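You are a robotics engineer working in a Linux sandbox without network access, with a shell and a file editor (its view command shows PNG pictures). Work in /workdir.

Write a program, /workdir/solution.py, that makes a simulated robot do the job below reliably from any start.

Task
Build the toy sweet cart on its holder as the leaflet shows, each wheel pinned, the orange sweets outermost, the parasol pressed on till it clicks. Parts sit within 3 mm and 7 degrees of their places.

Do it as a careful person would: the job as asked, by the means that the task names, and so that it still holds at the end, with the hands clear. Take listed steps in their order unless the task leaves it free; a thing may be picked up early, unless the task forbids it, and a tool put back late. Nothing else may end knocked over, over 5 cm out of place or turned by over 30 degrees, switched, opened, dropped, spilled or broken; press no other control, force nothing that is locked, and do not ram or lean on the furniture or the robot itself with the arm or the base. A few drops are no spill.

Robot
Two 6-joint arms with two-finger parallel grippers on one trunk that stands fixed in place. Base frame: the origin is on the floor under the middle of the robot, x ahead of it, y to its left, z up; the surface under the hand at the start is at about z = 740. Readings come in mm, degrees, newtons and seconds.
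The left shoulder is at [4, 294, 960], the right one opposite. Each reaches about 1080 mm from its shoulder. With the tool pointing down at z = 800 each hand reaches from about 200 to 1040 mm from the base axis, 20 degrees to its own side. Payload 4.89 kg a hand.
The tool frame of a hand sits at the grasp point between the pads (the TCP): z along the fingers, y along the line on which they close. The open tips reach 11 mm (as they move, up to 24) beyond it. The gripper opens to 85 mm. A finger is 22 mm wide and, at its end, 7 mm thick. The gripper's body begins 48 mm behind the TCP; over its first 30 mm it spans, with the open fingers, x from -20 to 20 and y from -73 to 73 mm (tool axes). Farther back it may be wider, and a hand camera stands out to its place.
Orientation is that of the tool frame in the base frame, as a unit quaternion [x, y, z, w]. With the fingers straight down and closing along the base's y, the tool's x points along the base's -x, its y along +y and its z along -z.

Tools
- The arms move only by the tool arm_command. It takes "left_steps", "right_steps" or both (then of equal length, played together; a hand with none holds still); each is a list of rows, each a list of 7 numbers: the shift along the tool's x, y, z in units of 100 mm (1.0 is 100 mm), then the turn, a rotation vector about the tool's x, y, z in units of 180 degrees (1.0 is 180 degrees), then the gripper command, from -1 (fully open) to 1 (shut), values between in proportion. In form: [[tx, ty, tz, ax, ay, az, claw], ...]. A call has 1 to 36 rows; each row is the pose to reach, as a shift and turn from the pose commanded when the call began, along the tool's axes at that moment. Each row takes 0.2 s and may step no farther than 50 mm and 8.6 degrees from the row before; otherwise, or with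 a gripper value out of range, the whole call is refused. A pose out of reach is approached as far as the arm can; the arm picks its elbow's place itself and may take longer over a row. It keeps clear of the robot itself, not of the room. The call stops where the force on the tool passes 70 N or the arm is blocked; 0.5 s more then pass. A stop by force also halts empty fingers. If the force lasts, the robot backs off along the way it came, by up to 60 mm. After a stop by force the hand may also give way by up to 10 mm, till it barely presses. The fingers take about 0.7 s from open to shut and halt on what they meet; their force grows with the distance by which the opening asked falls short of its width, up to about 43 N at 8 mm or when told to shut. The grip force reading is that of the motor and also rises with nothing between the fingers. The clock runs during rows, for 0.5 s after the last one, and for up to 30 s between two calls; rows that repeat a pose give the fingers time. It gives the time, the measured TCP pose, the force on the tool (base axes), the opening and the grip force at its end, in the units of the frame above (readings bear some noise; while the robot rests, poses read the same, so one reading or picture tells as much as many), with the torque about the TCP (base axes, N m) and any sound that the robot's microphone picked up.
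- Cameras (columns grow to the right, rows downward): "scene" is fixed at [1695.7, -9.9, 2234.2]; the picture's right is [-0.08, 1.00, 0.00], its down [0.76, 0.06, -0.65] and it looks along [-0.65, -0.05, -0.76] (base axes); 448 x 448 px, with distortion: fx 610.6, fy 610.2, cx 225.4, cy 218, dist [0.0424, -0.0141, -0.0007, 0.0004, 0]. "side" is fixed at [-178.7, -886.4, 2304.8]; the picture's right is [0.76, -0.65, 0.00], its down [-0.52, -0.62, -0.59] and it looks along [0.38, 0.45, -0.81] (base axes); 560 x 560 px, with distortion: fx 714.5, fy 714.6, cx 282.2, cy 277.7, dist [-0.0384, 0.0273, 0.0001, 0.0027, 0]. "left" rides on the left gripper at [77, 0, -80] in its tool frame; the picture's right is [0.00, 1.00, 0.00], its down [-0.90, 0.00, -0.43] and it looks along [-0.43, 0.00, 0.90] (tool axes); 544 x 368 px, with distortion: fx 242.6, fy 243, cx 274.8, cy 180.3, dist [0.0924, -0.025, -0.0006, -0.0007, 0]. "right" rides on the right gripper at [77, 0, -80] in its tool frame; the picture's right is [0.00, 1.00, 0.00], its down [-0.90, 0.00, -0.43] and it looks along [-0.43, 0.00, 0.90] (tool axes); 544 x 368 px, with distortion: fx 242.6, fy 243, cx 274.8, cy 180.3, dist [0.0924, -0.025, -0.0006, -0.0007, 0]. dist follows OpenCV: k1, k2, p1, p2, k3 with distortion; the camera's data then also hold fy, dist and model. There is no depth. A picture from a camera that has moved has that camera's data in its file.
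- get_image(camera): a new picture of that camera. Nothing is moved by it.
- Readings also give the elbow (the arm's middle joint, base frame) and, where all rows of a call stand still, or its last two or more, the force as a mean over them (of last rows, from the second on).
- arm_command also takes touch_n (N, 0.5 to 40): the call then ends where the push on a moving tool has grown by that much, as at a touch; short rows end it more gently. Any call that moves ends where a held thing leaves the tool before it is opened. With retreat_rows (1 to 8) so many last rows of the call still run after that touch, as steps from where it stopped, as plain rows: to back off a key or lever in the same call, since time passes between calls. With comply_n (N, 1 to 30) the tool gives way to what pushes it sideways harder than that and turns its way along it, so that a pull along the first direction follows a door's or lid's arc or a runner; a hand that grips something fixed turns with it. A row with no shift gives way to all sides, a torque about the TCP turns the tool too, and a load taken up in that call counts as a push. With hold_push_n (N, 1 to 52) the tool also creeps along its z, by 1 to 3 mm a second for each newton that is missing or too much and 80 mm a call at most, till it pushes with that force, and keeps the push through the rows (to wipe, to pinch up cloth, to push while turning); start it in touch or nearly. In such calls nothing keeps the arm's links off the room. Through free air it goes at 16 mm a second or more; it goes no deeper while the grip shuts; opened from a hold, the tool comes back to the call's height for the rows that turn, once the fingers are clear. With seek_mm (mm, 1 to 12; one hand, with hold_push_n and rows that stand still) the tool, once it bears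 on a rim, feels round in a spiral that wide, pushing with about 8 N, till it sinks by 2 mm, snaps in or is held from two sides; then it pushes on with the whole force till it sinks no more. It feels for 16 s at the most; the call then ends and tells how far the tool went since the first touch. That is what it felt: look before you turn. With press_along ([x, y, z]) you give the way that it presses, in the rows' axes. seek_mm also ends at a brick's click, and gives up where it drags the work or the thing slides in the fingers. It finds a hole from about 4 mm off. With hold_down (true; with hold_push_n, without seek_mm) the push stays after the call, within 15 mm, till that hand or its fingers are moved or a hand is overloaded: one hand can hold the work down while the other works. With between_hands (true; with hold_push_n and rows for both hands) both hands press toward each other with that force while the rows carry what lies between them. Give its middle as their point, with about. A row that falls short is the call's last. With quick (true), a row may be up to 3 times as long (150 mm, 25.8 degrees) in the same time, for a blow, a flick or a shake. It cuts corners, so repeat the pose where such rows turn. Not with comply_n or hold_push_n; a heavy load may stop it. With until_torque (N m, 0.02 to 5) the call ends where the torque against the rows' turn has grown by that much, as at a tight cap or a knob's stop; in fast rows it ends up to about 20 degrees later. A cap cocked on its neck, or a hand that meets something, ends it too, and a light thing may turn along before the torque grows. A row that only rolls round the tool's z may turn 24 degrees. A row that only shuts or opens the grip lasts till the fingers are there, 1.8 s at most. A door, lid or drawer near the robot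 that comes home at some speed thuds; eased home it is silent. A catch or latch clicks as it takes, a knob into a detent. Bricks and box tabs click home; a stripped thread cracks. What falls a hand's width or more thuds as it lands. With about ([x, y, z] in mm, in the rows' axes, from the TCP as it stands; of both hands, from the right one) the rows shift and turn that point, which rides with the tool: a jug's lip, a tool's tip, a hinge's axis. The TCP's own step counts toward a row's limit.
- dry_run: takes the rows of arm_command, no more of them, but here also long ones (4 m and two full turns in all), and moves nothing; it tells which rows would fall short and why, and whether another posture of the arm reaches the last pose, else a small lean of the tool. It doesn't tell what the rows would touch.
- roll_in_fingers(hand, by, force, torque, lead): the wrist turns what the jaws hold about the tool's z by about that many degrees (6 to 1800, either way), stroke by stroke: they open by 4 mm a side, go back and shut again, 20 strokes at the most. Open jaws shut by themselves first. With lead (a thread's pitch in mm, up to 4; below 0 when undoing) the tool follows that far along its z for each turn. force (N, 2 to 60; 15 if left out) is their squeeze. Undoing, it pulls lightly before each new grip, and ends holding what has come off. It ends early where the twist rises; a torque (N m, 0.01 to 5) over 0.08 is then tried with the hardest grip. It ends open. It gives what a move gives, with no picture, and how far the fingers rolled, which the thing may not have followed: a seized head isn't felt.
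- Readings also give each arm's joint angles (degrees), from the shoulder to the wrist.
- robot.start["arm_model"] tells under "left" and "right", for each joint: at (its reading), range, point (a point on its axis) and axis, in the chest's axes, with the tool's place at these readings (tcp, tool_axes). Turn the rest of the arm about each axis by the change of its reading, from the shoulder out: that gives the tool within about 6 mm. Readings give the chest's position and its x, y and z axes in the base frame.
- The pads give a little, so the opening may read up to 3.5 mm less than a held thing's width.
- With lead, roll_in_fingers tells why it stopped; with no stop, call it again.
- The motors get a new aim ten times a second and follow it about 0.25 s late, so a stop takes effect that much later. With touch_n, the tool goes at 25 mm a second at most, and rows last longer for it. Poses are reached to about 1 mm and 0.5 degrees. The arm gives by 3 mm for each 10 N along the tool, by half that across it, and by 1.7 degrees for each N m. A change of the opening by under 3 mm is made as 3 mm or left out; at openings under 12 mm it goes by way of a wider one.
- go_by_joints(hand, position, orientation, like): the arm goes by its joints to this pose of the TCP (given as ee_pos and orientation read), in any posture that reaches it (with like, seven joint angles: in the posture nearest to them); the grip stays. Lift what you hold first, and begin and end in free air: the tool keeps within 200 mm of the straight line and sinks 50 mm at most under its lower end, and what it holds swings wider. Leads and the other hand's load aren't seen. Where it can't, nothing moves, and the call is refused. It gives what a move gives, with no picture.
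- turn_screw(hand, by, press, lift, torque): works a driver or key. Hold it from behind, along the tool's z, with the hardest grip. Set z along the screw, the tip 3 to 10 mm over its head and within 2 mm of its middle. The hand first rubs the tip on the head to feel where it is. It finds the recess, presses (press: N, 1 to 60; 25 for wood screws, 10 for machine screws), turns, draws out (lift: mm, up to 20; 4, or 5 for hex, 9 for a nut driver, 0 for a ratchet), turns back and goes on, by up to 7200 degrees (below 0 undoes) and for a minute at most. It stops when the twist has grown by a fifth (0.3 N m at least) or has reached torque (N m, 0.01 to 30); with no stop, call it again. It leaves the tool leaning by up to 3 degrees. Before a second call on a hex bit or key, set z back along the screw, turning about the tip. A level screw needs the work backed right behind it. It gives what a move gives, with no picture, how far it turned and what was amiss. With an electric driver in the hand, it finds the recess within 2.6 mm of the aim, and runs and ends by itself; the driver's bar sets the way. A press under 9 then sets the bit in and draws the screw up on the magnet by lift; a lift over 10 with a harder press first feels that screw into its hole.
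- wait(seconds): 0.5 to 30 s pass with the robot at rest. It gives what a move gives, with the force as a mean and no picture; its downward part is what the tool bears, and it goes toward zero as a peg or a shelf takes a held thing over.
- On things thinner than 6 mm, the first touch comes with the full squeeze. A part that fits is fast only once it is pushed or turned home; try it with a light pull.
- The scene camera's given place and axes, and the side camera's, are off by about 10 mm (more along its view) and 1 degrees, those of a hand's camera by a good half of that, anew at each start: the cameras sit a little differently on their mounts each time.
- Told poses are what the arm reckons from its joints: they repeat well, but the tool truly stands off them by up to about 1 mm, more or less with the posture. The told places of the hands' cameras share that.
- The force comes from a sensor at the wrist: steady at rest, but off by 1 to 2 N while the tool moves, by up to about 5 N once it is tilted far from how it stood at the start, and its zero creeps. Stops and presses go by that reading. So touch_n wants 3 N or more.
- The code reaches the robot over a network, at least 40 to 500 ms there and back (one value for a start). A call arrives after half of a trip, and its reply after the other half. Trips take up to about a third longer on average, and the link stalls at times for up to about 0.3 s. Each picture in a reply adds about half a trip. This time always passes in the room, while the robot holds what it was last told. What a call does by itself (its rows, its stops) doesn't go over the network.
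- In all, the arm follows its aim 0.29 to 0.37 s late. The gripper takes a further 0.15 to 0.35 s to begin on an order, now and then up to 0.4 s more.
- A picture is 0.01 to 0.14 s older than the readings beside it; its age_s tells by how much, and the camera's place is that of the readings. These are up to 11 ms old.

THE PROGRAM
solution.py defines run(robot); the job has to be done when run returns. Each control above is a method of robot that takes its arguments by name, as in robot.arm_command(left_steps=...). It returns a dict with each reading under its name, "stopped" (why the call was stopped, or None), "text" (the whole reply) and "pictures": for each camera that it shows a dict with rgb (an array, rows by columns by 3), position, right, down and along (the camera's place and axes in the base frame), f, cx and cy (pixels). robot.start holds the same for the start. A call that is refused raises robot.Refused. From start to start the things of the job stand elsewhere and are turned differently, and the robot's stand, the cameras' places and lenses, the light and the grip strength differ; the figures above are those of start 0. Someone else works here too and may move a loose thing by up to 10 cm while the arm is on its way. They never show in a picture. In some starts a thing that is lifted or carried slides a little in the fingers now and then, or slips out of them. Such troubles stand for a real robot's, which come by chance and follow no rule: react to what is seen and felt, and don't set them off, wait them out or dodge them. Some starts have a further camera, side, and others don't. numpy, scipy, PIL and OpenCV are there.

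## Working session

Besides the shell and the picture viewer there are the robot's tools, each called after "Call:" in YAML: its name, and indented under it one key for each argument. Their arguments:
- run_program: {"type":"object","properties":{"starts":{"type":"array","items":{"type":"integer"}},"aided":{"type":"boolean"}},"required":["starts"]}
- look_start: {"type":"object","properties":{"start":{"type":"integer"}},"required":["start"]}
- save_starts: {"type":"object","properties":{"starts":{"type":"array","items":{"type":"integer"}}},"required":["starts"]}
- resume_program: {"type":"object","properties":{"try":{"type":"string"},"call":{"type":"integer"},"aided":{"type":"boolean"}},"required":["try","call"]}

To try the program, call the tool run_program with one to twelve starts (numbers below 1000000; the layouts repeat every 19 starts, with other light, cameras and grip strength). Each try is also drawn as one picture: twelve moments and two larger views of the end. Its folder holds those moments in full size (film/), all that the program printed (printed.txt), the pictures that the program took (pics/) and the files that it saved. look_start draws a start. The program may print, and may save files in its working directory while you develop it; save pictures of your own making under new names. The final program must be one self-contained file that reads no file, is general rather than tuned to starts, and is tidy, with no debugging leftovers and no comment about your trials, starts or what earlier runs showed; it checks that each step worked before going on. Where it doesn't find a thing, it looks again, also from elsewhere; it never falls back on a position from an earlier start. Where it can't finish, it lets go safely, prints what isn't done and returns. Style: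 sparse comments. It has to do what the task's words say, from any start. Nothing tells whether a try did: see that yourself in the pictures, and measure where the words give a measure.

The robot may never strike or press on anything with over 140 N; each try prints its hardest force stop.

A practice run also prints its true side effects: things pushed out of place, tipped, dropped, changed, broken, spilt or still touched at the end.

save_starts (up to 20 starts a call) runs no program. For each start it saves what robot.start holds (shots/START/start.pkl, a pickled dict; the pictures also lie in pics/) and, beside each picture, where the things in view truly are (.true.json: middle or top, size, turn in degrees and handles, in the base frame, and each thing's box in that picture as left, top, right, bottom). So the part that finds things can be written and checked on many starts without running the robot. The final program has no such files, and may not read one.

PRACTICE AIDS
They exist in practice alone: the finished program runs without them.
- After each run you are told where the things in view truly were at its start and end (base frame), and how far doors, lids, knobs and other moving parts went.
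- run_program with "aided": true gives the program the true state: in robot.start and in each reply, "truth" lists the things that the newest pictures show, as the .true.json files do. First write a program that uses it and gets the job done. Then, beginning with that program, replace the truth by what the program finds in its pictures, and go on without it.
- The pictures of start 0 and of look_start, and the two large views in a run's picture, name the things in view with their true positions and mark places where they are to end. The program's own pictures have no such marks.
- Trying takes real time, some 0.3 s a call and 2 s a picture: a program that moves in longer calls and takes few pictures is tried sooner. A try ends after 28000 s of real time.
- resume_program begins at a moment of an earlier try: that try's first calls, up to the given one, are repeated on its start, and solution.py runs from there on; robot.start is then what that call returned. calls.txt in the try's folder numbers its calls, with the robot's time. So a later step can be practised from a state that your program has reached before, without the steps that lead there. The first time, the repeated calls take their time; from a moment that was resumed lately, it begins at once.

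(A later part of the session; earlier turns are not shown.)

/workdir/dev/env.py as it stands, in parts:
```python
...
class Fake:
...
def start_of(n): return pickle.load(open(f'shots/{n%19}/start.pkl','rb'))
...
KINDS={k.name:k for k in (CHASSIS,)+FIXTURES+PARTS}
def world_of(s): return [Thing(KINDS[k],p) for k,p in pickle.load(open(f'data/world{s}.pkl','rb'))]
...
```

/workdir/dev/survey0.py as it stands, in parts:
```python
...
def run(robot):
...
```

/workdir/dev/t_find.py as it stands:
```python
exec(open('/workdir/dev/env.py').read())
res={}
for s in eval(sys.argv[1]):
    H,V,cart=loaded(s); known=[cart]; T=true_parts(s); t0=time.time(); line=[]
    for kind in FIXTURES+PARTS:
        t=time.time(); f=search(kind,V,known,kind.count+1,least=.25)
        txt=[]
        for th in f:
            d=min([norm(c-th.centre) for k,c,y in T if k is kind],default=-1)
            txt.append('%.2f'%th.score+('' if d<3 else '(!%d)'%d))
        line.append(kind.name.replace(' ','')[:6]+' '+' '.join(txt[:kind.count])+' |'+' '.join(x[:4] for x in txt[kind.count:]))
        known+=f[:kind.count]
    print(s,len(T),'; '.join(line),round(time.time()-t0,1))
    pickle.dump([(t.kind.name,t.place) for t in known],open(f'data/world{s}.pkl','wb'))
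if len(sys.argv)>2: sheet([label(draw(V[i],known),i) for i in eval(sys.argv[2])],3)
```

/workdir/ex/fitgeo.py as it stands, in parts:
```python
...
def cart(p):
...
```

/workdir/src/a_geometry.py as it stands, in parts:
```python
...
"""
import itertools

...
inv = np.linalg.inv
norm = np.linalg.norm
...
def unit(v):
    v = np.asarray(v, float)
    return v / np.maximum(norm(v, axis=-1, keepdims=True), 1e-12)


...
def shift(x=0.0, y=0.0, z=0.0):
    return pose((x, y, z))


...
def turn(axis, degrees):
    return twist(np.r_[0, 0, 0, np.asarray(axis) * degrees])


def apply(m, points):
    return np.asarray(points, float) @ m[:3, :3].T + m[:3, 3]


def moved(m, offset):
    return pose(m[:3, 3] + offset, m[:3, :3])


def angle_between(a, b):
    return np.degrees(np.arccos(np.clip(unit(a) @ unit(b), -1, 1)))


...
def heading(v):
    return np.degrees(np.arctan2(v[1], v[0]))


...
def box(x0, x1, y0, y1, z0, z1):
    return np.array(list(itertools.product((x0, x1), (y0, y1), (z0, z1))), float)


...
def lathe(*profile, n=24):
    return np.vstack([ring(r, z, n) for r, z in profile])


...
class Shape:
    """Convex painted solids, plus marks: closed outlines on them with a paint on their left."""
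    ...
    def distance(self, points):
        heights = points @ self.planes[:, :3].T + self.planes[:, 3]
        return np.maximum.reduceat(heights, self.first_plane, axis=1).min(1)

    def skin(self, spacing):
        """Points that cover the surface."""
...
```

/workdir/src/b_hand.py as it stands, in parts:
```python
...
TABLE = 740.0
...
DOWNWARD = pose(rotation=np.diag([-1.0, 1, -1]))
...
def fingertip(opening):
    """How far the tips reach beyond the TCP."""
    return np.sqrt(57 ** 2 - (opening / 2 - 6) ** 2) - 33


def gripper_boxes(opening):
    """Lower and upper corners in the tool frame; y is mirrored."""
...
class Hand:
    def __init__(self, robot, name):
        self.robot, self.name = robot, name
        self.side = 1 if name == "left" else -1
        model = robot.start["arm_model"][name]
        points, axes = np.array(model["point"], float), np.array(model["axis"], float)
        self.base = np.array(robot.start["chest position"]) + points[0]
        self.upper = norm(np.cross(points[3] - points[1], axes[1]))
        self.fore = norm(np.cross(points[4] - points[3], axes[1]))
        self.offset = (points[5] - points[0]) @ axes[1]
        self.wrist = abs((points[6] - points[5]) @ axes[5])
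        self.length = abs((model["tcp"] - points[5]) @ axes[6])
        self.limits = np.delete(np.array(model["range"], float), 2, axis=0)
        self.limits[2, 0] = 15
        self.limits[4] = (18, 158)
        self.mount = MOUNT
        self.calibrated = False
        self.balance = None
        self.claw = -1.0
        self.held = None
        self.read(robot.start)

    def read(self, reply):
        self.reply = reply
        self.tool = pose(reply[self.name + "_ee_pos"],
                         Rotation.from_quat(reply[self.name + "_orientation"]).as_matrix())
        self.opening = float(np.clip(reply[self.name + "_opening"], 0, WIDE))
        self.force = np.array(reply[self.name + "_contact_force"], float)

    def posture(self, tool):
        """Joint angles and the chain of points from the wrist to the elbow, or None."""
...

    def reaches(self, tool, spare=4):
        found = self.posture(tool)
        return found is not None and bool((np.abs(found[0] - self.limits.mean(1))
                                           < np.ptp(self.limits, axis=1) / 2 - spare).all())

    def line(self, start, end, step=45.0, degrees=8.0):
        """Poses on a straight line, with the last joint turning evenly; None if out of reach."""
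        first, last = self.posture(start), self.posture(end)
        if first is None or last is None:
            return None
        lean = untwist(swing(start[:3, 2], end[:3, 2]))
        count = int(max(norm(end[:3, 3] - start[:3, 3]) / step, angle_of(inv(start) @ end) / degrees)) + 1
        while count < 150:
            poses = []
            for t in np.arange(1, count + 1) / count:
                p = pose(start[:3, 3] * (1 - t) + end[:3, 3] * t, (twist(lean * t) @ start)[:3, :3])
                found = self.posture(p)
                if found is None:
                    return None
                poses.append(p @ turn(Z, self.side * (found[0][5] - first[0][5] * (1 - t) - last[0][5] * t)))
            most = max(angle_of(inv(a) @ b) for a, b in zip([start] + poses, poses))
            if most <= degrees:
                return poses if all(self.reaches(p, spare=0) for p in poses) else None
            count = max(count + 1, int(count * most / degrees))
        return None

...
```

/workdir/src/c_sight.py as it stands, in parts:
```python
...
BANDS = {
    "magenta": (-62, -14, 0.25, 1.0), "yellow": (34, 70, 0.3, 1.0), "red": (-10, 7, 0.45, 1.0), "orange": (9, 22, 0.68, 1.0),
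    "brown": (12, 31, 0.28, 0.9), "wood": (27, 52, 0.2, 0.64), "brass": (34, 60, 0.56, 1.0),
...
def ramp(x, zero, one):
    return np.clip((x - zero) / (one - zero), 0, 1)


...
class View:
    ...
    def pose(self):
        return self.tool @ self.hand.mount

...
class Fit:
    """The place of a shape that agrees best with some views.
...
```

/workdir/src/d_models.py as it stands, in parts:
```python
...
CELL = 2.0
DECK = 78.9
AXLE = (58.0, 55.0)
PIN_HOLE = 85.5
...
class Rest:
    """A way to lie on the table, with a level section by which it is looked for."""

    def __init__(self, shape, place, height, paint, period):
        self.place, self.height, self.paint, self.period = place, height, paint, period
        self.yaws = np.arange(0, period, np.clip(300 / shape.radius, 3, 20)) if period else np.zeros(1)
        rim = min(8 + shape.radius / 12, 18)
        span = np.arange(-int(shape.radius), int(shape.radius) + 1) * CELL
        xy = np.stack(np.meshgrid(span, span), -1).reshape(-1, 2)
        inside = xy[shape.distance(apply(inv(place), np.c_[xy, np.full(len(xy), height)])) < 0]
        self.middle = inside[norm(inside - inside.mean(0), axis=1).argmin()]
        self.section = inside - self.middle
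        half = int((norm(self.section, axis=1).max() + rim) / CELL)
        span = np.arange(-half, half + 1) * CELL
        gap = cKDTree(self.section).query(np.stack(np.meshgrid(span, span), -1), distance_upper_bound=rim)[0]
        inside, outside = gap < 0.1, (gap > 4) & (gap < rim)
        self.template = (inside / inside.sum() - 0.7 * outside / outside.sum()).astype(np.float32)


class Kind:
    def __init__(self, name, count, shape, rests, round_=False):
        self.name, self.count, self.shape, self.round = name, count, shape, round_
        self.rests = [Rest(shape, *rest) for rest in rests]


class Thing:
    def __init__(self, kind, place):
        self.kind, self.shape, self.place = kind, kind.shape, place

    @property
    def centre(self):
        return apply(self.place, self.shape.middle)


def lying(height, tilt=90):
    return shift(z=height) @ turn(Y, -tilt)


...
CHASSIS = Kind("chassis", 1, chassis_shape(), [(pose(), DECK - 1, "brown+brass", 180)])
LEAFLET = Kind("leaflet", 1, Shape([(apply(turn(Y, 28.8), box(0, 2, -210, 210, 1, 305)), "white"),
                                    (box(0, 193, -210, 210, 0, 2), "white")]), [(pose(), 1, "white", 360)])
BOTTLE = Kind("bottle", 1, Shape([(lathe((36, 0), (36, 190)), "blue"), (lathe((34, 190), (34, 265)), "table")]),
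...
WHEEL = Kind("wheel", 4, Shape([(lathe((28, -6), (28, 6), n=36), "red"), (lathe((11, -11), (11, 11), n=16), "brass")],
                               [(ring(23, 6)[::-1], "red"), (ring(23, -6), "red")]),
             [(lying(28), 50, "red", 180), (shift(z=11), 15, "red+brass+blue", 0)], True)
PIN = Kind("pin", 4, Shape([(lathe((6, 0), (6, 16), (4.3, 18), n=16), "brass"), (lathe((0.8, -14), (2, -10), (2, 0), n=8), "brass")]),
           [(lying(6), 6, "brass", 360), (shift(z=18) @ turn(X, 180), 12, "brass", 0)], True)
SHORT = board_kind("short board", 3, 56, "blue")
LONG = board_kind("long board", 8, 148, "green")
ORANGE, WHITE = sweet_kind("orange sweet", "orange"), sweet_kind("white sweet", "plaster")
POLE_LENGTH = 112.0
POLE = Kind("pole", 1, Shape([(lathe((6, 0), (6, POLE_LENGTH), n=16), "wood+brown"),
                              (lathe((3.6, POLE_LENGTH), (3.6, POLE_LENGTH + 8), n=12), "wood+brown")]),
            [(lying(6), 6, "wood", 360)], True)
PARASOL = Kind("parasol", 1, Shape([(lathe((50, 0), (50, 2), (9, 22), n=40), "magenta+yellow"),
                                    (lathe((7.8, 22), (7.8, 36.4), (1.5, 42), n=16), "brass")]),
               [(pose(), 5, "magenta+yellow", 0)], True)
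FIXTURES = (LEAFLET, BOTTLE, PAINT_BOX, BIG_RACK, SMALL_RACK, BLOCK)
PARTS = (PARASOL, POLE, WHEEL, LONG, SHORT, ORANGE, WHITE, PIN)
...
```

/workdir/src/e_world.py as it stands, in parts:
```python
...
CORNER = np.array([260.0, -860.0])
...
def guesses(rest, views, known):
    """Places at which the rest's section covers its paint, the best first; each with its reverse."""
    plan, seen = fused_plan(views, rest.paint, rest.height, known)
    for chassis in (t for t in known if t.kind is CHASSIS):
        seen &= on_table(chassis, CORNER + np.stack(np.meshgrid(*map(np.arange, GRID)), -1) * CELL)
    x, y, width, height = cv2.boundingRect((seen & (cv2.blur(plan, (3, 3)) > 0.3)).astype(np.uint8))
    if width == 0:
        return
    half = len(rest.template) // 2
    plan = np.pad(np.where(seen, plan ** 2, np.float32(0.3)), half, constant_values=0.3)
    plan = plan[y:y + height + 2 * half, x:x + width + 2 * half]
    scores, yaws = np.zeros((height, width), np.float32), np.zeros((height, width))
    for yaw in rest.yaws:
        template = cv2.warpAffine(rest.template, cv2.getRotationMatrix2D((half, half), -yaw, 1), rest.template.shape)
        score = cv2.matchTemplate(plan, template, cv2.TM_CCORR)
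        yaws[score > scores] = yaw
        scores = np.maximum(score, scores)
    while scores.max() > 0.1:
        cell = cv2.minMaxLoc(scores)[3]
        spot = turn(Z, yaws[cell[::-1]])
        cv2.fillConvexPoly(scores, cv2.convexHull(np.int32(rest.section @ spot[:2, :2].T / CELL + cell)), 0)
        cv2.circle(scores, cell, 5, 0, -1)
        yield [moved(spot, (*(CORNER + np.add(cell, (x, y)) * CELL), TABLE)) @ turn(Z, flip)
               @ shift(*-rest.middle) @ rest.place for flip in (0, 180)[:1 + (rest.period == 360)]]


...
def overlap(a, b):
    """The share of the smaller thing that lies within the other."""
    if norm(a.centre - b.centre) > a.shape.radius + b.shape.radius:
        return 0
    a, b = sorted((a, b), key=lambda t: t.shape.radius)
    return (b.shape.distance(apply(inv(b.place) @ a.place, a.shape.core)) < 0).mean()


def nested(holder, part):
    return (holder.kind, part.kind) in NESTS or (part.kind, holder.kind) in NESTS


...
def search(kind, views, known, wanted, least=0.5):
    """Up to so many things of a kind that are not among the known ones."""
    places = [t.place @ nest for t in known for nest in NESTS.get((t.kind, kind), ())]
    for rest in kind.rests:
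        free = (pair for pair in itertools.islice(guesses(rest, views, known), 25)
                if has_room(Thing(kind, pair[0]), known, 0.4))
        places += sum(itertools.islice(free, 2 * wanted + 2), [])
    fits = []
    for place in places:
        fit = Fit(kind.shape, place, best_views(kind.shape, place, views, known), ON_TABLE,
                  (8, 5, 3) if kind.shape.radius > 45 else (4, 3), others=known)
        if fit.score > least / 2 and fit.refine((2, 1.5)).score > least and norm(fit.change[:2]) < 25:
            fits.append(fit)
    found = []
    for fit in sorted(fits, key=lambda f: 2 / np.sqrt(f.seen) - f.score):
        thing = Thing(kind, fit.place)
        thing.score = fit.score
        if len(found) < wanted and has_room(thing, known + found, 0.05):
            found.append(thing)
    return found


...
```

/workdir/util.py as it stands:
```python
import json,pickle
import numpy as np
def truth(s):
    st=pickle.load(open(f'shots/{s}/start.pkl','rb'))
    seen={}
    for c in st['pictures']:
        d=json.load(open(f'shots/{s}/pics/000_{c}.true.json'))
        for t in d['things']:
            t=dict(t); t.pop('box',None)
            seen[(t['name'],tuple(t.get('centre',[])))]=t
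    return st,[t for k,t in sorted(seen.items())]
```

View /workdir/v/a.png

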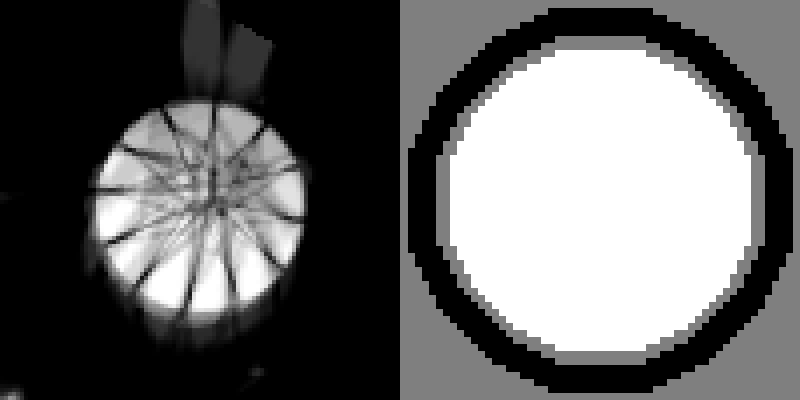

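```bash
cd /workdir; python3 - <<'E'
s=open('src/d_models.py').read()
s=s.replace('"magenta+yellow")','"striped")').replace('[(pose(), 5, "magenta+yellow", 0)]','[(pose(), 1, "striped", 0)]')
s=s.replace('box(0, 193, -210, 210, 0, 2)','box(0, 240, -210, 210, 0, 2)')
open('src/d_models.py','w').write(s)
s=open('src/c_sight.py').read()
s=s.replace('"magenta": (-62, -14, 0.25, 1.0), "yellow": (34, 70, 0.3, 1.0),','"striped": (-62, 70, 0.3, 1.0),')
open('src/c_sight.py','w').write(s)
s=open('src/e_world.py').read()
s=s.replace('''    """Places at which the rest's section covers its paint, the best first; each with its reverse."""''','''    """How well and where the rest's section covers its paint, the best first; either way round."""''')
s=s.replace('''        cell = cv2.minMaxLoc(scores)[3]
''','''        _, cover, _, cell = cv2.minMaxLoc(scores)
''')
s=s.replace('''        yield [moved(spot, (*(CORNER + np.add(cell, (x, y)) * CELL), TABLE)) @ turn(Z, flip)
               @ shift(*-rest.middle) @ rest.place for flip in (0, 180)[:1 + (rest.period == 360)]]
''','''        spot = moved(spot, (*(CORNER + np.add(cell, (x, y)) * CELL), TABLE))
        yield [(cover, spot @ turn(Z, flip) @ shift(*-rest.middle) @ rest.place)
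               for flip in (0, 180)[:1 + (rest.period == 360)]]
''')
s=s.replace('places = [t.place @ nest for','places = [(0.6, t.place @ nest) for').replace('Thing(kind, pair[0])','Thing(kind, pair[0][1])')
s=s.replace('''    for place in places:
        fit = Fit(kind.shape, place, best''','''    for cover, place in places:
        fit = Fit(kind.shape, place, best''')
s=s.replace('''            fits.append(fit)
    found = []
    for fit in sorted(fits, key=lambda f: 2 / np.sqrt(f.seen) - f.score):''','''            fits.append((fit.score + cover / 2 - 2 / np.sqrt(fit.seen), fit))
    found = []
    for _, fit in sorted(fits, key=lambda pair: -pair[0]):''')
s=s.replace("thing.score = fit.score","thing.score = _")
open('src/e_world.py','w').write(s)
E
(python3 dev/t_find.py "range(0,10)" > v/o1.txt &  python3 dev/t_find.py "range(10,19)" > v/o2.txt; wait); cat v/o1.txt v/o2.txt | sed -e 's/ |;/;/g; s/0\././g'
```

```text
0 16 leafle 1.13 |.30; bottle .77; paintb 1.07; bigrac 1.33; smallr 1.28 1.26 |.46; block 1.16; paraso 1.19; pole .88; wheel 1.11 1.00 .99 .92; longbo 1.09 1.06; shortb 1.05 .90; orange 1.21 1.17; whites 1.32 1.11 |.47; pin 1.15 1.10 1.05 1.04 | 14.8
1 16 leafle 1.14; bottle .76 |.30; paintb .91; bigrac 1.33; smallr 1.29 1.25; block 1.20; paraso 1.15; pole .97; wheel 1.16 1.13 1.11 1.10; longbo 1.15 1.09; shortb 1.06 1.01; orange 1.21 1.16; whites 1.33 1.33 |.55; pin 1.09 1.06 1.04 .85 | 14.5
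2 16 leafle 1.05 |.33; bottle .77; paintb .82; bigrac 1.14; smallr 1.22 1.16; block .89; paraso .70; pole .95 |.58; wheel 1.09 1.07 1.00 .95; longbo .99 .83; shortb 1.05 .98; orange 1.16 1.09; whites 1.24 1.18 |.43; pin 1.03 1.01 .96 .83 | 14.2
3 16 leafle 1.09 |.35; bottle .67; paintb .92; bigrac 1.32; smallr 1.26 1.24 |.48; block 1.17 |.44; paraso 1.18; pole .88 |.48; wheel 1.13 1.11 1.08 1.02; longbo 1.17 .96; shortb 1.05 .98; orange 1.20 1.20; whites 1.32 1.18 |.71; pin 1.14 1.06 1.05 .84 | 13.5
4 16 leafle 1.07 |.26; bottle .80; paintb .90; bigrac 1.34; smallr 1.29 1.26; block 1.15; paraso 1.07; pole .83; wheel 1.12 1.06 1.06 1.00; longbo 1.05 1.01; shortb 1.02 1.00 |.74; orange 1.19 1.12; whites 1.24 1.21 |.46; pin 1.11 1.03 .91 .85 | 14.0
5 16 leafle 1.16; bottle .78; paintb 1.10; bigrac 1.27; smallr 1.18 1.12; block 1.22; paraso 1.20; pole .97; wheel 1.20 1.12 1.09 1.05; longbo 1.19 1.04; shortb 1.19 1.05; orange 1.21 1.12; whites 1.30 1.19 |.42; pin 1.11 1.06 .90 .87 | 14.2
6 16 leafle 1.13 |.29; bottle .69; paintb .97; bigrac 1.31; smallr 1.27 1.24; block 1.10; paraso 1.16; pole .84 |.43; wheel .97 .94 .91 .91; longbo 1.11 1.11; shortb 1.05 .98 |.39; orange 1.09 1.03; whites 1.29 1.25 |.46; pin 1.14 1.03 .93 .91 | 14.6
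7 16 leafle 1.09; bottle .77; paintb .85; bigrac 1.32; smallr 1.28 1.20 |.44; block 1.22; paraso 1.09; pole .85; wheel 1.16 1.10 1.06 1.06; longbo .98 .96; shortb .99 .95 |.39; orange 1.20 1.16; whites 1.34 1.32 |.49; pin 1.02 1.00 .93 .91 | 14.7
8 16 leafle 1.05 |.36; bottle .73; paintb .90; bigrac 1.31; smallr 1.25 1.21; block 1.16; paraso 1.08; pole .95; wheel 1.09 1.06 1.02 .92; longbo 1.10 1.03; shortb 1.13 1.10; orange 1.26 1.25; whites 1.24 1.10 |.42; pin 1.11 1.05 1.03 .63 | 15.2
9 16 leafle .85 |.32; bottle .70; paintb .84 |.28; bigrac 1.32; smallr 1.31 1.22; block 1.20; paraso 1.08; pole .85 |.19; wheel 1.15 1.09 1.04 1.00; longbo 1.20 .96; shortb 1.08 .96; orange 1.15 1.10; whites 1.33 1.21 |.43; pin 1.16 1.11 1.03 1.01 | 13.6
10 16 leafle 1.10 |.35; bottle .71; paintb .93; bigrac 1.15; smallr 1.22 1.19; block 1.20; paraso 1.08; pole .86; wheel 1.08 1.01 .99 .95; longbo 1.09 .82; shortb .97 .93; orange 1.24 1.23; whites 1.34 1.28 |.49; pin 1.12 1.10 1.02 .92 | 15.0
11 16 leafle 1.13 |.32; bottle .85; paintb .94; bigrac 1.27 |.51; smallr 1.26 1.21; block 1.15; paraso 1.06; pole .80; wheel 1.12 1.08 1.01 .95; longbo 1.09 1.00; shortb 1.04 1.03; orange 1.19 1.18; whites 1.30 1.18 |.51; pin 1.09 1.09 .98 .91 | 14.9
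12 16 leafle 1.05; bottle .80; paintb 1.02; bigrac .98; smallr 1.30 1.28; block 1.24; paraso 1.17; pole .87; wheel 1.08 1.05 .99 .95; longbo 1.06 .86; shortb 1.04 .97; orange 1.20 1.18; whites 1.32 1.24 |.48; pin 1.06 1.01 .98 .94 | 14.0
13 16 leafle 1.14; bottle .76; paintb 1.11; bigrac 1.07; smallr 1.23 1.22; block 1.18; paraso 1.11; pole .92; wheel 1.09 1.07 1.06 1.00; longbo 1.04 1.00; shortb 1.07 1.04 |.50; orange 1.22 1.14; whites 1.29 1.25 |.54; pin 1.13 1.07 1.04 .97 | 13.9
14 16 leafle 1.14; bottle .74; paintb .88; bigrac 1.32; smallr 1.28 1.26; block 1.20; paraso 1.10; pole .82; wheel 1.03 1.02 .98 .95; longbo 1.10 1.06; shortb .96 .95; orange 1.29 1.27; whites 1.29 1.21 |.39; pin 1.14 1.10 1.05 .79 | 14.3
15 16 leafle 1.11 |.39; bottle .89; paintb .99; bigrac .98; smallr 1.28 1.27; block 1.24; paraso 1.13; pole .84; wheel 1.17 1.09 1.02 1.02; longbo 1.07 .92; shortb 1.11 1.09 |.65; orange 1.23 1.17; whites 1.34 1.25 |.56; pin 1.13 1.07 1.04 .99 | 13.2
16 16 leafle .91 |.44; bottle .75; paintb .84 |.83; bigrac 1.34; smallr 1.27 1.25; block 1.23; paraso 1.14; pole .83; wheel 1.08 1.07 1.05 1.01; longbo 1.19 1.00; shortb .99 .98; orange 1.23 1.17; whites 1.36 1.27 |.46; pin 1.08 1.03 1.03 .98 | 14.5
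17 16 leafle 1.03; bottle .73 |.49; paintb .98; bigrac 1.22; smallr 1.30 1.25; block 1.19 |.34; paraso 1.14; pole .89; wheel 1.12 1.08 1.06 1.06; longbo 1.14 .84; shortb 1.19 1.01; orange 1.15 1.09; whites 1.23 1.21 |.44; pin 1.11 1.09 1.06 .98 | 15.0
18 16 leafle 1.06; bottle .69; paintb .83; bigrac 1.08 |.53; smallr 1.26 1.23; block 1.16; paraso 1.13; pole .77; wheel 1.06 1.02 .99 .92; longbo 1.00 .82; shortb 1.02 .96 |-.1; orange 1.13 .99; whites 1.29 1.19 |.48; pin 1.05 .99 .98(!3) .87 | 14.9
```

```bash
cd /workdir; df -h . | tail -1; python3 - <<'E'
exec(open('/workdir/dev/env.py').read())
s=start_of(0); print(s['arm_model']['left']['range'], s['arm_model']['left']['point'])
for n in range(19):
    W=world_of(n); c=W[0].place[:3,3]
    print(n,c[:2].round(),[(t.kind.name[:3]+t.kind.name[-2:],*(t.centre-c)[:2].round().astype(int).tolist()) for t in W if t.kind in PARTS and abs(t.centre-c)[0]<175 and abs(t.centre-c)[1]<150])
E
ls runs/007_start12 runs/007_start12/pics | head -30; head -20 runs/007_start12/calls.txt
```

```text
/dev/vda        252G  2.3G   79G   3% /
[[-170.0, 170.0], [-95.0, 112.0], [0.0, 0.0], [2.0, 164.0], [-66.0, 273.0], [-170.0, 170.0], [-175.0, 175.0]] [[60.0, 420.0, 0.0], [3.5, 294.1, 0.0], [3.5, 294.1, 0.0], [167.2, 364.3, 407.5], [519.0, 206.5, 337.0], [467.0, 90.6, 337.0], [558.3, 49.7, 237.0]]
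0 [575. -70.] [('shord', 8, 103), ('shord', 83, -24), ('oraet', -27, -130), ('whiet', 75, 124), ('whiet', -91, 24), ('pinin', -58, 93), ('pinin', -99, -60), ('pinin', 153, -95)]
1 [575.  80.] [('lonrd', -157, 66), ('oraet', 47, 101), ('whiet', -76, -136), ('pinin', -22, -108), ('pinin', -83, -24), ('pinin', -135, -30), ('pinin', 105, -51)]
2 [625.  81.] [('wheel', -164, 31), ('wheel', -172, -114), ('whiet', 117, 51), ('whiet', 12, -140), ('pinin', -104, 23), ('pinin', -105, -126)]
3 [725.  81.] [('wheel', -159, -100), ('wheel', -152, 93), ('wheel', -61, 141), ('lonrd', 91, 69), ('pinin', 28, 90)]
4 [626. -70.] [('wheel', -151, 61), ('lonrd', 3, 107), ('oraet', -129, -32), ('pinin', -49, -84), ('pinin', -149, -136)]
5 [575. -70.] [('wheel', -76, 142), ('lonrd', 54, 95), ('shord', -173, 65), ('shord', 142, -71), ('oraet', -109, -30), ('oraet', 125, -6), ('whiet', 164, -143), ('whiet', 15, -101), ('pinin', -73, -130)]
6 [576. -20.] [('wheel', -156, -70), ('shord', -36, 127), ('oraet', 33, -130), ('oraet', -150, -122), ('pinin', 53, 74), ('pinin', -89, -36), ('pinin', 91, -124)]
7 [625. -20.] [('wheel', -161, 62), ('wheel', -167, -92), ('wheel', -71, -144), ('lonrd', 124, 8), ('whiet', -21, 138), ('whiet', 91, -134), ('pinin', 73, 76)]
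8 [675. 130.] [('lonrd', -135, -15), ('oraet', -40, 135), ('whiet', 134, -57), ('whiet', 97, 26), ('pinin', -77, -92), ('pinin', -115, -136), ('pinin', -41, -137)]
9 [725.  81.] [('shord', -153, 59), ('shord', 122, -146), ('whiet', -167, -83), ('pinin', 141, 143), ('pinin', -83, 41)]
10 [725.  30.] [('wheel', -62, 145), ('oraet', 22, 87), ('whiet', -163, -2), ('whiet', 149, -2), ('pinin', -44, -88), ('pinin', 82, -52), ('pinin', -118, -93)]
11 [625. -20.] [('wheel', -161, 87), ('shord', 47, 118), ('whiet', 121, -9), ('pinin', -1, 133), ('pinin', -141, 13), ('pinin', 94, -105)]
12 [725. -20.] [('wheel', -156, 125), ('oraet', 46, 96), ('whiet', -140, 62), ('whiet', 46, -137), ('pinin', 139, 81), ('pinin', 162, 144), ('pinin', -126, -96)]
13 [575. -70.] [('lonrd', 129, 133), ('shord', -127, 94), ('shord', -146, -93), ('whiet', 174, 16), ('pinin', 1, 97), ('pinin', -77, 125), ('pinin', -171, 130), ('pinin', 157, -87)]
14 [574.  31.] [('lonrd', 67, 114), ('oraet', -164, 40), ('oraet', -154, -56), ('whiet', 46, -103), ('pinin', -85, 49), ('pinin', -106, 99), ('pinin', 74, 9)]
15 [725. -19.] [('wheel', 60, -144), ('shord', 160, 36), ('oraet', -98, -36), ('oraet', -14, -114), ('whiet', -149, 110), ('pinin', -92, 68), ('pinin', 127, -131)]
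16 [675.  79.] [('wheel', -50, -142), ('wheel', 111, -149), ('lonrd', 155, 85), ('shord', -56, 85), ('whiet', -146, -45), ('whiet', 61, 96)]
17 [575.  30.] [('wheel', -148, -101), ('pinin', -71, 95), ('pinin', -123, 76), ('pinin', -71, -72)]
18 [626. -21.] [('shord', -108, 132), ('oraet', -143, 62), ('oraet', -66, -89), ('whiet', -141, -36), ('whiet', 91, -148), ('pinin', 50, 83), ('pinin', 100, 41)]
runs/007_start12:
calls.txt
film
film.png
pics
printed.txt
solution.py
survey.pkl

runs/007_start12/pics:
000_left.json
000_left.png
000_right.json
000_right.png
000_scene.json
000_scene.png
000_side.json
000_side.png
003_left.json
003_left.png
006_left.json
006_left.png
008_left.json
008_left.png
010_left.json
010_left.png
013_left.json
013_left.png
015_left.json
015_left.png
1 2.3 s arm_command
2 4.3 s arm_command
3 4.3 s get_image
4 7.2 s arm_command
5 7.2 s get_image
6 9.3 s arm_command
7 9.4 s get_image
8 11.6 s arm_command
9 11.6 s get_image
10 15.2 s arm_command
11 15.2 s get_image
12 18.6 s arm_command
13 18.7 s get_image
14 21.3 s arm_command
15 21.3 s get_image
16 23.7 s arm_command
17 23.8 s get_image
18 26.1 s arm_command
19 26.2 s get_image
20 28.4 s arm_command
```

```bash
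cd /workdir; python3 - <<'E'
s=open('src/d_models.py').read()
a=s.index('class Kind:'); b=s.index('class Thing:')
s=s[:a]+'''class Kind:
    def __init__(self, name, count, shape, rests, round_=False):
        self.name, self.count, self.shape, self.round = name, count, shape, round_
        self.rests = [Rest(shape, *rest) for rest in rests]
        self.turns = [turn(Z, a) for a in range(0, 360, 15 if round_ else 180)]
        self.skin = shape.skin(np.clip(shape.radius / 10, 2.5, 4 if shape.radius < 140 else 14))


'''+s[b:]
s=s.replace('''        self.kind, self.shape, self.place = kind, kind.shape, place
''','''        self.kind, self.shape, self.place = kind, kind.shape, place
        self.seat = None
        self.failures = []
''')
s=s.replace('''    def __init__(self, shape, place, height, paint, period):
        self.place, self.height, self.paint, self.period = place, height, paint, period''','''    def __init__(self, shape, place, height, paint, period):
        self.place, self.height, self.paint, self.period = place, height, paint, period''')
s=s.replace('''Shape([(lathe((6, 0), (6, 16), (4.3, 18), n=16), "brass"), (lathe((0.8, -14), (2, -10), (2, 0), n=8), "brass")]),
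           [(lying(6), 6, "brass", 360), (shift(z=18) @ turn(X, 180), 12, "brass", 0)], True)''','''Shape([(lathe((5.9, 0), (5.9, 15.2), (4, 17.2), n=16), "brass"),
                            (lathe((1, -13.5), (2.2, -10), (2.2, 0), n=8), "brass")]),
           [(lying(6), 6, "brass", 360), (shift(z=17.2) @ turn(X, 180), 12, "brass", 0)], True)''')
s=s.replace('''FIXTURES = (''','''WHEEL.turns += [turn(X, 180) @ t for t in WHEEL.turns]
FIXTURES = (''')
open('src/d_models.py','w').write(s)
s=open('src/b_hand.py').read()
s=s.replace('''        self.limits[4] = (18, 158)
''','''        self.limits[4] = (18, 158)
''')
open('src/b_hand.py','w').write(s)
E
cat > src/f_plan.py <<'E'


# ---------------------------------------------------------------- grasps and seats

class Grasp:
    """A tool pose in the part's frame. Only a true grasp holds the part well enough to fit it."""

    def __init__(self, tool, width, cost, true):
        self.tool, self.width, self.cost, self.true = tool, width, cost, true


def grasps(rest, width, spots, low, leans, yaws=(0,), true=True, cost=0.0):
    """Grasps on a part that rests so: the pads' lowest corner is at a spot along x and this low."""
    found = []
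    for x, lean, yaw, roll in itertools.product(spots, leans, yaws, (0, 180)):
        edge = 11 * np.clip(lean / 40, -1, 1)
        height = low + (11 - abs(edge)) * abs(np.sin(np.radians(lean)))
        tool = (shift(x, 0, height) @ turn(Z, yaw) @ turn(Y, lean) @ shift(-edge, 0, fingertip(width))
                @ DOWNWARD @ turn(Z, roll))
        found.append(Grasp(inv(rest) @ tool, width, cost + abs(x - spots[0]) / 20, true))
    return found


def board_grasps(spots):
    return grasps(pose(), 9, spots, 15, (0, 20, -20, 40, -40, 55, -55, 65, -65))


def sweet_grasps():
    return (grasps(pose(), 30, (0,), 9, (0, 20, 40, 55, 65))
            + grasps(lying(15.1), 30, (-21,), 3, (-45,), cost=1))


EITHER_WAY = (0, 25, -25, 45, -45, 60, -60)
GRASPS = {
    WHEEL: grasps(lying(28), 56, (0,), 16, EITHER_WAY[:5]) + grasps(shift(z=11), 56, (0,), 2, (45,), cost=1),
    PIN: (grasps(lying(6), 12, (-12,), 1.5, (-45, -38, -52, -60))
          + grasps(lying(6), 12, (-8,), 1.5, (0, -20, 20, 40, 50, 60), true=False)
          + grasps(lying(6), 17, (-8,), 1.5, EITHER_WAY, (30, -30), true=False, cost=2)
          + grasps(lying(6), 30, (-2,), 1.5, EITHER_WAY, (90,), true=False, cost=4)),
    SHORT: (board_grasps((0, 16, -16)) + grasps(pose(), 56, (0,), 15, EITHER_WAY, (90,), cost=2)
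            + grasps(turn(Z, 90) @ SHORT.rests[1].place, 56, (26,), 1.5, (45,), cost=2)),
    LONG: board_grasps((0, 25, -25, 45, -45, 62, -62)),
    ORANGE: sweet_grasps(), WHITE: sweet_grasps(),
    POLE: (grasps(pose(), 12, (0,), POLE_LENGTH - 24, (0, 20, 40))
           + grasps(lying(6), 12, (-POLE_LENGTH + 25,), 1.5, (-45,), cost=1)
           + grasps(lying(6), 12, (-POLE_LENGTH / 2,), 1.5, EITHER_WAY, true=False)),
    PARASOL: grasps(pose(), 15, (0,), 26, (0, 15))}


class Seat:
    """Where a part belongs on the chassis. It comes in along its own z from this far."""

    def __init__(self, kind, place, travel):
        self.kind, self.place, self.travel = kind, place, travel
        self.part = None


def leaflet_steps():
    corners = list(itertools.product((-1, 1), repeat=2))
    return [
        [Seat(WHEEL, shift(s * AXLE[0], side * 66.3, AXLE[1]) @ turn(Z, -90 * side) @ lying(0), 45) for s, side in corners],
        [Seat(PIN, shift(s * AXLE[0], side * PIN_HOLE, AXLE[1] + 6), 17) for s, side in corners],
        [Seat(SHORT, shift(s * 92, 0, DECK - 7) @ turn(Z, 90), 11) for s in (-1, 1)],
        [Seat(kind, shift(s * x, 0, DECK - 5), 9) for kind, x in ((WHITE, 30), (ORANGE, 64)) for s in (-1, 1)],
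        [Seat(LONG, shift(0, s * 37, DECK - 7), 11) for s in (-1, 1)],
        [Seat(POLE, shift(z=72), 26)],
        [Seat(PARASOL, shift(z=72 + POLE_LENGTH), 14)]]


# ---------------------------------------------------------------- keeping clear

FAR = 32.0
TIGHT = 1.2
MARGINS = np.array([0, 0, 1, 2, 3, 4, 6, 6, 6])
ARM_RADIUS = 60.0


def crowding(gaps):
    return (np.maximum(8 - gaps, 0) ** 2).sum() / 8


def along_chain(chain, count=5):
    t = np.linspace(0, 1, count)[:, None, None]
    return (chain[:-1] * (1 - t) + chain[1:] * t).reshape(-1, 3)


class Room:
    """The things that a hand has to keep clear of. A load is a Thing placed in the tool frame."""

    def __init__(self, things):
        self.things = things
        self.points = np.vstack([apply(t.place, t.kind.skin) for t in things] + [np.zeros((1, 3))])
        self.tree = cKDTree(self.points, balanced_tree=False)
        self.middle = next((t.place[1, 3] for t in things if t.kind is CHASSIS), 0.0)

    def gaps(self, hand, tool, opening, load=None):
        """The room left round the fingers, round the rest of the arm and round the load."""
        low, high = gripper_boxes(opening)
        up = tool[2, :3]
        heights = tool[2, 3] - TABLE + np.minimum(low * up, high * up)[:, ::2].sum(1) - high[:, 1] * abs(up[1])
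        if heights.min() < 0.7 or not hand.reaches(tool):
            return np.zeros(3)
        near = (self.points - tool[:3, 3]) @ tool[:3, :3]
        near[:, 1] = np.abs(near[:, 1])
        near = near[((near > low.min(0) - FAR) & (near < high.max(0) + FAR)).all(1)][:, None]
        outside = np.maximum(np.maximum(low - near, near - high), 0)
        boxes = np.minimum(np.sqrt((outside ** 2).sum(2).min(0, initial=1e4)), heights + 6) - MARGINS
        arm = along_chain(hand.posture(tool)[1])
        arm = min(self.tree.query(arm, distance_upper_bound=ARM_RADIUS + FAR)[0].min(),
                  arm[:, 2].min() - TABLE, 780 - np.abs(arm[:, 1] - self.middle).max()) - ARM_RADIUS
        carried = FAR if load is None else self.gap_round(load.shape, tool @ load.place)
        return np.minimum([boxes[:3].min(), min(boxes[3:].min(), arm), carried], FAR)

    def gap_round(self, shape, place):
        near = apply(inv(place), self.points)
        near = near[((near > shape.points.min(0) - FAR) & (near < shape.points.max(0) + FAR)).all(1)]
        lowest = apply(place, shape.points)[:, 2].min() - TABLE
        return min(shape.distance(near).min() if len(near) else FAR, lowest + 8)

    def sweep(self, hand, tool, legs, opening, load=None):
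        """The least gaps along some straight legs, or None if they are too tight."""
        least = self.gaps(hand, tool, opening, load)
        needed, gaps = np.array([TIGHT, TIGHT, min(TIGHT, least[2] - 0.4)]), least
        for leg in legs:
            left = norm(leg)
            while left > 0 and (least >= needed).all():
                step = min(left, max(gaps.min(), 4))
                tool, left = moved(tool, unit(leg) * step), left - step
                gaps = self.gaps(hand, tool, opening, load)
                least = np.minimum(least, gaps)
        return least if (least >= needed).all() else None

    def way_out(self, hand, tool, opening, load=None):
        """The cost and the legs of the best way from a pose up into free air, or None."""
        back = -tool[:3, 2]
        ways = [[65 * back], [30 * back], []]
        if load is not None:
            ways = [[], [65 * back]]
        ways += [[3 * Z, length * turn(Z, heading(back) + a)[:3, 0]]
                 for length in (35, 70, 110) for a in (0, 45, -45, 90, -90)]
        floor, best = crowding(self.gaps(hand, tool, opening, load)), None
        for k, legs in enumerate(ways):
            if best is not None and best[0] < floor + 0.1 * k + 0.3:
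                break
            legs = legs + [Z * max(TABLE + 150 - tool[2, 3] - sum(leg[2] for leg in legs), 20)]
            gaps = self.sweep(hand, tool, legs, opening, load)
            if gaps is not None and (best is None or crowding(gaps) + 0.1 * k < best[0]):
                best = crowding(gaps) + 0.1 * k, legs
        return best

    def route(self, hand, start, end, opening, load=None):
        """Poses from one free pose to another, straight or over the top; or None."""
        needed = 22
        for height, side_step in itertools.product((0, 930, 990, 1060, 1130), (False, True)):
            a, b = (moved(p, Z * max(height - p[2, 3], 0)) for p in (start, end))
            corners = [a, b]
            if side_step:
                corners.insert(1, shift(520, (a[1, 3] + b[1, 3]) / 2, max(a[2, 3], b[2, 3])) @ DOWNWARD)
            lines = [hand.line(p, q) for p, q in zip(corners, corners[1:])]
            if None in lines or any(self.gaps(hand, p, opening, load).min() < needed for p in [a] + sum(lines, [])):
                continue
            if all(p[2, 3] >= height or self.sweep(hand, p, [q[:3, 3] - p[:3, 3]], opening, load) is not None
                   for p, q in ((start, a), (end, b))):
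                rise, fall = (hand.line(p, q) if p[2, 3] != q[2, 3] else [] for p, q in ((start, a), (b, end)))
                if rise is not None and fall is not None:
                    return rise + sum(lines, []) + fall
        return None


# ---------------------------------------------------------------- planning a move

def cheapest(options, limit=np.inf):
    """Options are pairs of a least cost and a function that returns (cost, result) or None."""
    best = None
    for floor, work_out in sorted(options, key=lambda option: option[0]):
        if floor >= limit - 0.2:
            break
        found = work_out()
        if found is not None and found[0] < limit:
            best, limit = found, found[0]
    return best


def upright(kind, place):
    """The same place, with a round part spun so that its x points up."""
    if kind.round and abs(place[2, 2]) < 0.95:
        return place @ turn(Z, heading(place[2, :2]))
    return place


class Stop:
    """A pose at which the hand takes or leaves a part, with its ways up, empty and loaded."""

    def __init__(self, place, grasp, opening, rise, empty, loaded):
        self.place, self.grasp, self.opening = place, grasp, opening
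        self.tool = place @ grasp.tool
        self.rise, self.empty, self.loaded = rise, empty, loaded


class Site:
    """The stops at one place of a part. It leaves by rise before it is free to go any way."""

    def __init__(self, kind, place, others, rise=np.zeros(3), seated=False):
        self.kind, self.place, self.rise, self.seated = kind, upright(kind, place), rise, seated
        self.room = Room(others)
        self.with_part = Room(others + [Thing(kind, place)])
        self.known, self.starts = {}, {}

    def options(self, hand, grasp):
        if (hand, grasp) not in self.starts:
            found = []
            for spin in self.kind.turns[:24 if self.seated else None]:
                tool = self.place @ spin @ grasp.tool
                lean = angle_between(tool[:3, 2], -Z)
                if lean > 67 or abs(tool[2, 1]) > 0.55 or not hand.reaches(tool):
                    continue
                strain = (lean / 60 + 3 * abs(tool[2, 1]) + max(-tool[2, 0], 0)
                          + 3 * ramp(hand.spare(tool), 20, 4))
                for spare, extra in ((4, 0),) if self.seated else ((8, 0), (4, 1)):
                    opening = grasp.width + 2 * spare
                    gaps = np.minimum(*(self.room.gaps(hand, tool, o) for o in (opening, grasp.width)))
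                    if gaps.min() >= TIGHT:
                        found.append((strain + extra + crowding(gaps), strain + extra, self.place @ spin, opening))
                    if gaps.min() >= 8:
                        break
            self.starts[hand, grasp] = found
        return self.starts[hand, grasp]

    def floor(self, hand, grasp):
        return min((option[0] for option in self.options(hand, grasp)), default=np.inf)

    def best(self, hand, grasp):
        def work_out(floor, strain, place, opening):
            tool, load = place @ grasp.tool, Thing(self.kind, inv(grasp.tool))
            if self.room.sweep(hand, tool, [self.rise], grasp.width) is None:
                return None
            empty = self.with_part.way_out(hand, tool, opening)
            loaded = empty and self.room.way_out(hand, moved(tool, self.rise), grasp.width, load)
            if not loaded:
                return None
            return (max(floor, strain + empty[0]) + loaded[0] / 2,
                    Stop(place, grasp, opening, self.rise, empty[1], loaded[1]))

        if (hand, grasp) not in self.known:
            options = sorted(self.options(hand, grasp), key=lambda option: option[0])[:6]
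            self.known[hand, grasp] = cheapest([(o[0], partial(work_out, *o)) for o in options])
        return self.known[hand, grasp]


class Move:
    def __init__(self, hand, part, take, leave, seat=None):
        self.hand, self.part, self.take, self.leave, self.seat = hand, part, take, leave, seat


def site_of(part, things):
    others = [t for t in things if t is not part]
    racked = any(overlap(part, t) > 0.01 for t in others if nested(t, part))
    if part.seat is not None:
        return Site(part.kind, part.place, others, part.place[:3, 2] * part.seat.travel)
    return Site(part.kind, part.place, others, Z * 26.0 * racked)


def seat_site(seat, things):
    """The site of a seat, or None while a loose part is in the way."""
    chassis = next(t for t in things if t.kind is CHASSIS)
    place = chassis.place @ seat.place
    loose = Room([t for t in things if t.kind in PARTS and t.seat is None])
    if any(loose.gap_round(seat.kind.shape, place @ shift(z=z)) < 4 for z in np.linspace(0, seat.travel, 5)):
        return None
    return Site(seat.kind, place, things, place[:3, 2] * seat.travel, True)


def direct_move(hands, part, site, goals, limit=np.inf):
    """The cost and the move that takes a part from its site to one of some seats; or None."""
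    def work_out(hand, grasp, seat, goal, cost):
        take = site.best(hand, grasp)
        leave = take and goal.best(hand, grasp)
        return leave and (cost + take[0] + leave[0], Move(hand, part, take[1], leave[1], seat))

    options = []
    for hand, grasp in itertools.product(hands, GRASPS[part.kind]):
        if grasp.true and site.floor(hand, grasp) + grasp.cost < limit:
            for seat, goal in goals.items():
                cost = (grasp.cost + 1.5 * part.failures.count((hand, grasp))
                        + norm(site.place[:2, 3] - goal.place[:2, 3]) / 400
                        + max(hand.side * (site.room.middle - site.place[1, 3]), 0) / 150)
                options.append((cost + site.floor(hand, grasp) + goal.floor(hand, grasp),
                                partial(work_out, hand, grasp, seat, goal, cost)))
    return cheapest(options, limit)
E
sed -i 's/^import itertools$/import itertools\nfrom functools import partial/' src/a_geometry.py
python3 - <<'E'
s=open('/workdir/src/b_hand.py').read()
a=s.index('    def reaches('); b=s.index('    def line(')
s=s[:a]+'''    def spare(self, tool):
        """The degrees left to the nearest limit of a joint."""
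        found = self.posture(tool)
        if found is None:
            return -90.0
        return (np.ptp(self.limits, axis=1) / 2 - np.abs(found[0] - self.limits.mean(1))).min()

    def reaches(self, tool, spare=4):
        return self.spare(tool) > spare

'''+s[b:]
open('/workdir/src/b_hand.py','w').write(s)
E
cat > dev/t_plan.py <<'E'
exec(open('/workdir/dev/env.py').read())
for s in eval(sys.argv[1]):
    r=Fake(start_of(s)); hands=[Hand(r,k) for k in('left','right')]; W=world_of(s); cart=W[0]; out=[]; t0=time.time()
    for seats in leaflet_steps():
        for _ in seats:
            goals={q:seat_site(q,W) for q in seats if q.part is None}; blocked=[q for q,g in goals.items() if g is None]
            goals={q:g for q,g in goals.items() if g}; best=None
            for p in W:
                if p.seat is None and any(q.kind is p.kind for q in goals):
                    m=direct_move(hands,p,site_of(p,W),{q:g for q,g in goals.items() if q.kind is p.kind},best[0] if best else np.inf)
                    best=m or best
            if best:
                m=best[1]; p,q=m.part,m.seat; out.append('%s%s%.0f'%(p.kind.name[:2],m.hand.name[0].upper(),best[0]))
            else:
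                q=[q for q in seats if q.part is None][0]; p=[p for p in W if p.kind is q.kind and p.seat is None][0]
                out.append('%s!%s%s'%(p.kind.name[:2],'B' if q in blocked else '',tuple((p.centre-cart.place[:3,3])[:2].astype(int).tolist())))
            p.seat,q.part,p.place=q,p,cart.place@q.place
    print(s,' '.join(out),round(time.time()-t0))
E
timeout 560 python3 dev/t_plan.py "range(0,2)"
```

```text
0 whL4 whR4 whR4 wh!B(-207, 303) piL8 piR10 pi!(-57, 92) pi!(191, 298) sh!(8, 102) sh!(82, -23) whL4 orR4 orR4 whL10 loL4 loL4 poR4 paR4 160
1 whR3 whR4 whL4 wh!B(-181, 218) pi!(-21, -107) pi!(-83, -24) pi!(-135, -30) pi!(105, -51) shL4 shL6 whR4 whR4 orR4 orL5 loL3 loL4 poR4 paR4 177
```

```bash
cd /workdir; cat > /tmp/a.py <<'E'
exec(open('/workdir/dev/env.py').read())
import cProfile,pstats
s=1
r=Fake(start_of(s)); hands=[Hand(r,k) for k in('left','right')]; W=world_of(s); cart=W[0]
print({k.name:len(k.skin) for k in KINDS.values()},{k.name:len(g) for k,g in GRASPS.items()})
seats=leaflet_steps()[0]
def f():
    goals={q:seat_site(q,W) for q in seats}; goals={q:g for q,g in goals.items() if g}; best=None
    for p in W:
        if p.kind is WHEEL: best=direct_move(hands,p,site_of(p,W),goals,best[0] if best else np.inf) or best
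cProfile.run('f()','/tmp/p'); pstats.Stats('/tmp/p').sort_stats('cumtime').print_stats(18)
E
python3 /tmp/a.py | cut -c1-170
```

```text
{'chassis': 6234, 'leaflet': 1498, 'bottle': 5621, 'paint box': 3188, 'big rack': 3222, 'small rack': 1800, 'block': 876, 'parasol': 1104, 'pole': 376, 'wheel': 1200, 'lo
Sat Dec 26 13:39:23 2026    /tmp/p

         1181087 function calls (1181026 primitive calls) in 11.744 seconds

   Ordered by: cumulative time
   List reduced from 150 to 18 due to restriction <18>

   ncalls  tottime  percall  cumtime  percall filename:lineno(function)
        1    0.000    0.000   11.744   11.744 {built-in method builtins.exec}
        1    0.000    0.000   11.744   11.744 <string>:1(<module>)
        1    0.000    0.000   11.744   11.744 /tmp/a.py:7(f)
        4    0.002    0.001   11.652    2.913 /workdir/src/f_plan.py:273(direct_move)
     5740    4.983    0.001   11.137    0.002 /workdir/src/f_plan.py:96(gaps)
     65/4    0.001    0.000    7.826    1.957 /workdir/src/f_plan.py:172(cheapest)
       78    0.000    0.000    7.826    0.100 /workdir/src/f_plan.py:275(work_out)
      156    0.001    0.000    7.825    0.050 /workdir/src/f_plan.py:232(best)
      108    0.003    0.000    7.823    0.072 /workdir/src/f_plan.py:233(work_out)
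      352    0.016    0.000    7.070    0.020 /workdir/src/f_plan.py:120(sweep)
      210    0.012    0.000    6.853    0.033 /workdir/src/f_plan.py:133(way_out)
   126524    4.505    0.000    4.505    0.000 {method 'reduce' of 'numpy.ufunc' objects}
      558    0.001    0.000    3.822    0.007 /workdir/src/f_plan.py:229(floor)
      619    0.034    0.000    3.820    0.006 /workdir/src/f_plan.py:209(options)
     4059    0.003    0.000    3.501    0.001 /workdir/src/f_plan.py:221(<genexpr>)
     8924    0.006    0.000    2.807    0.000 {method 'all' of 'numpy.ndarray' objects}
     1371    0.496    0.000    1.611    0.001 /workdir/src/f_plan.py:114(gap_round)
```

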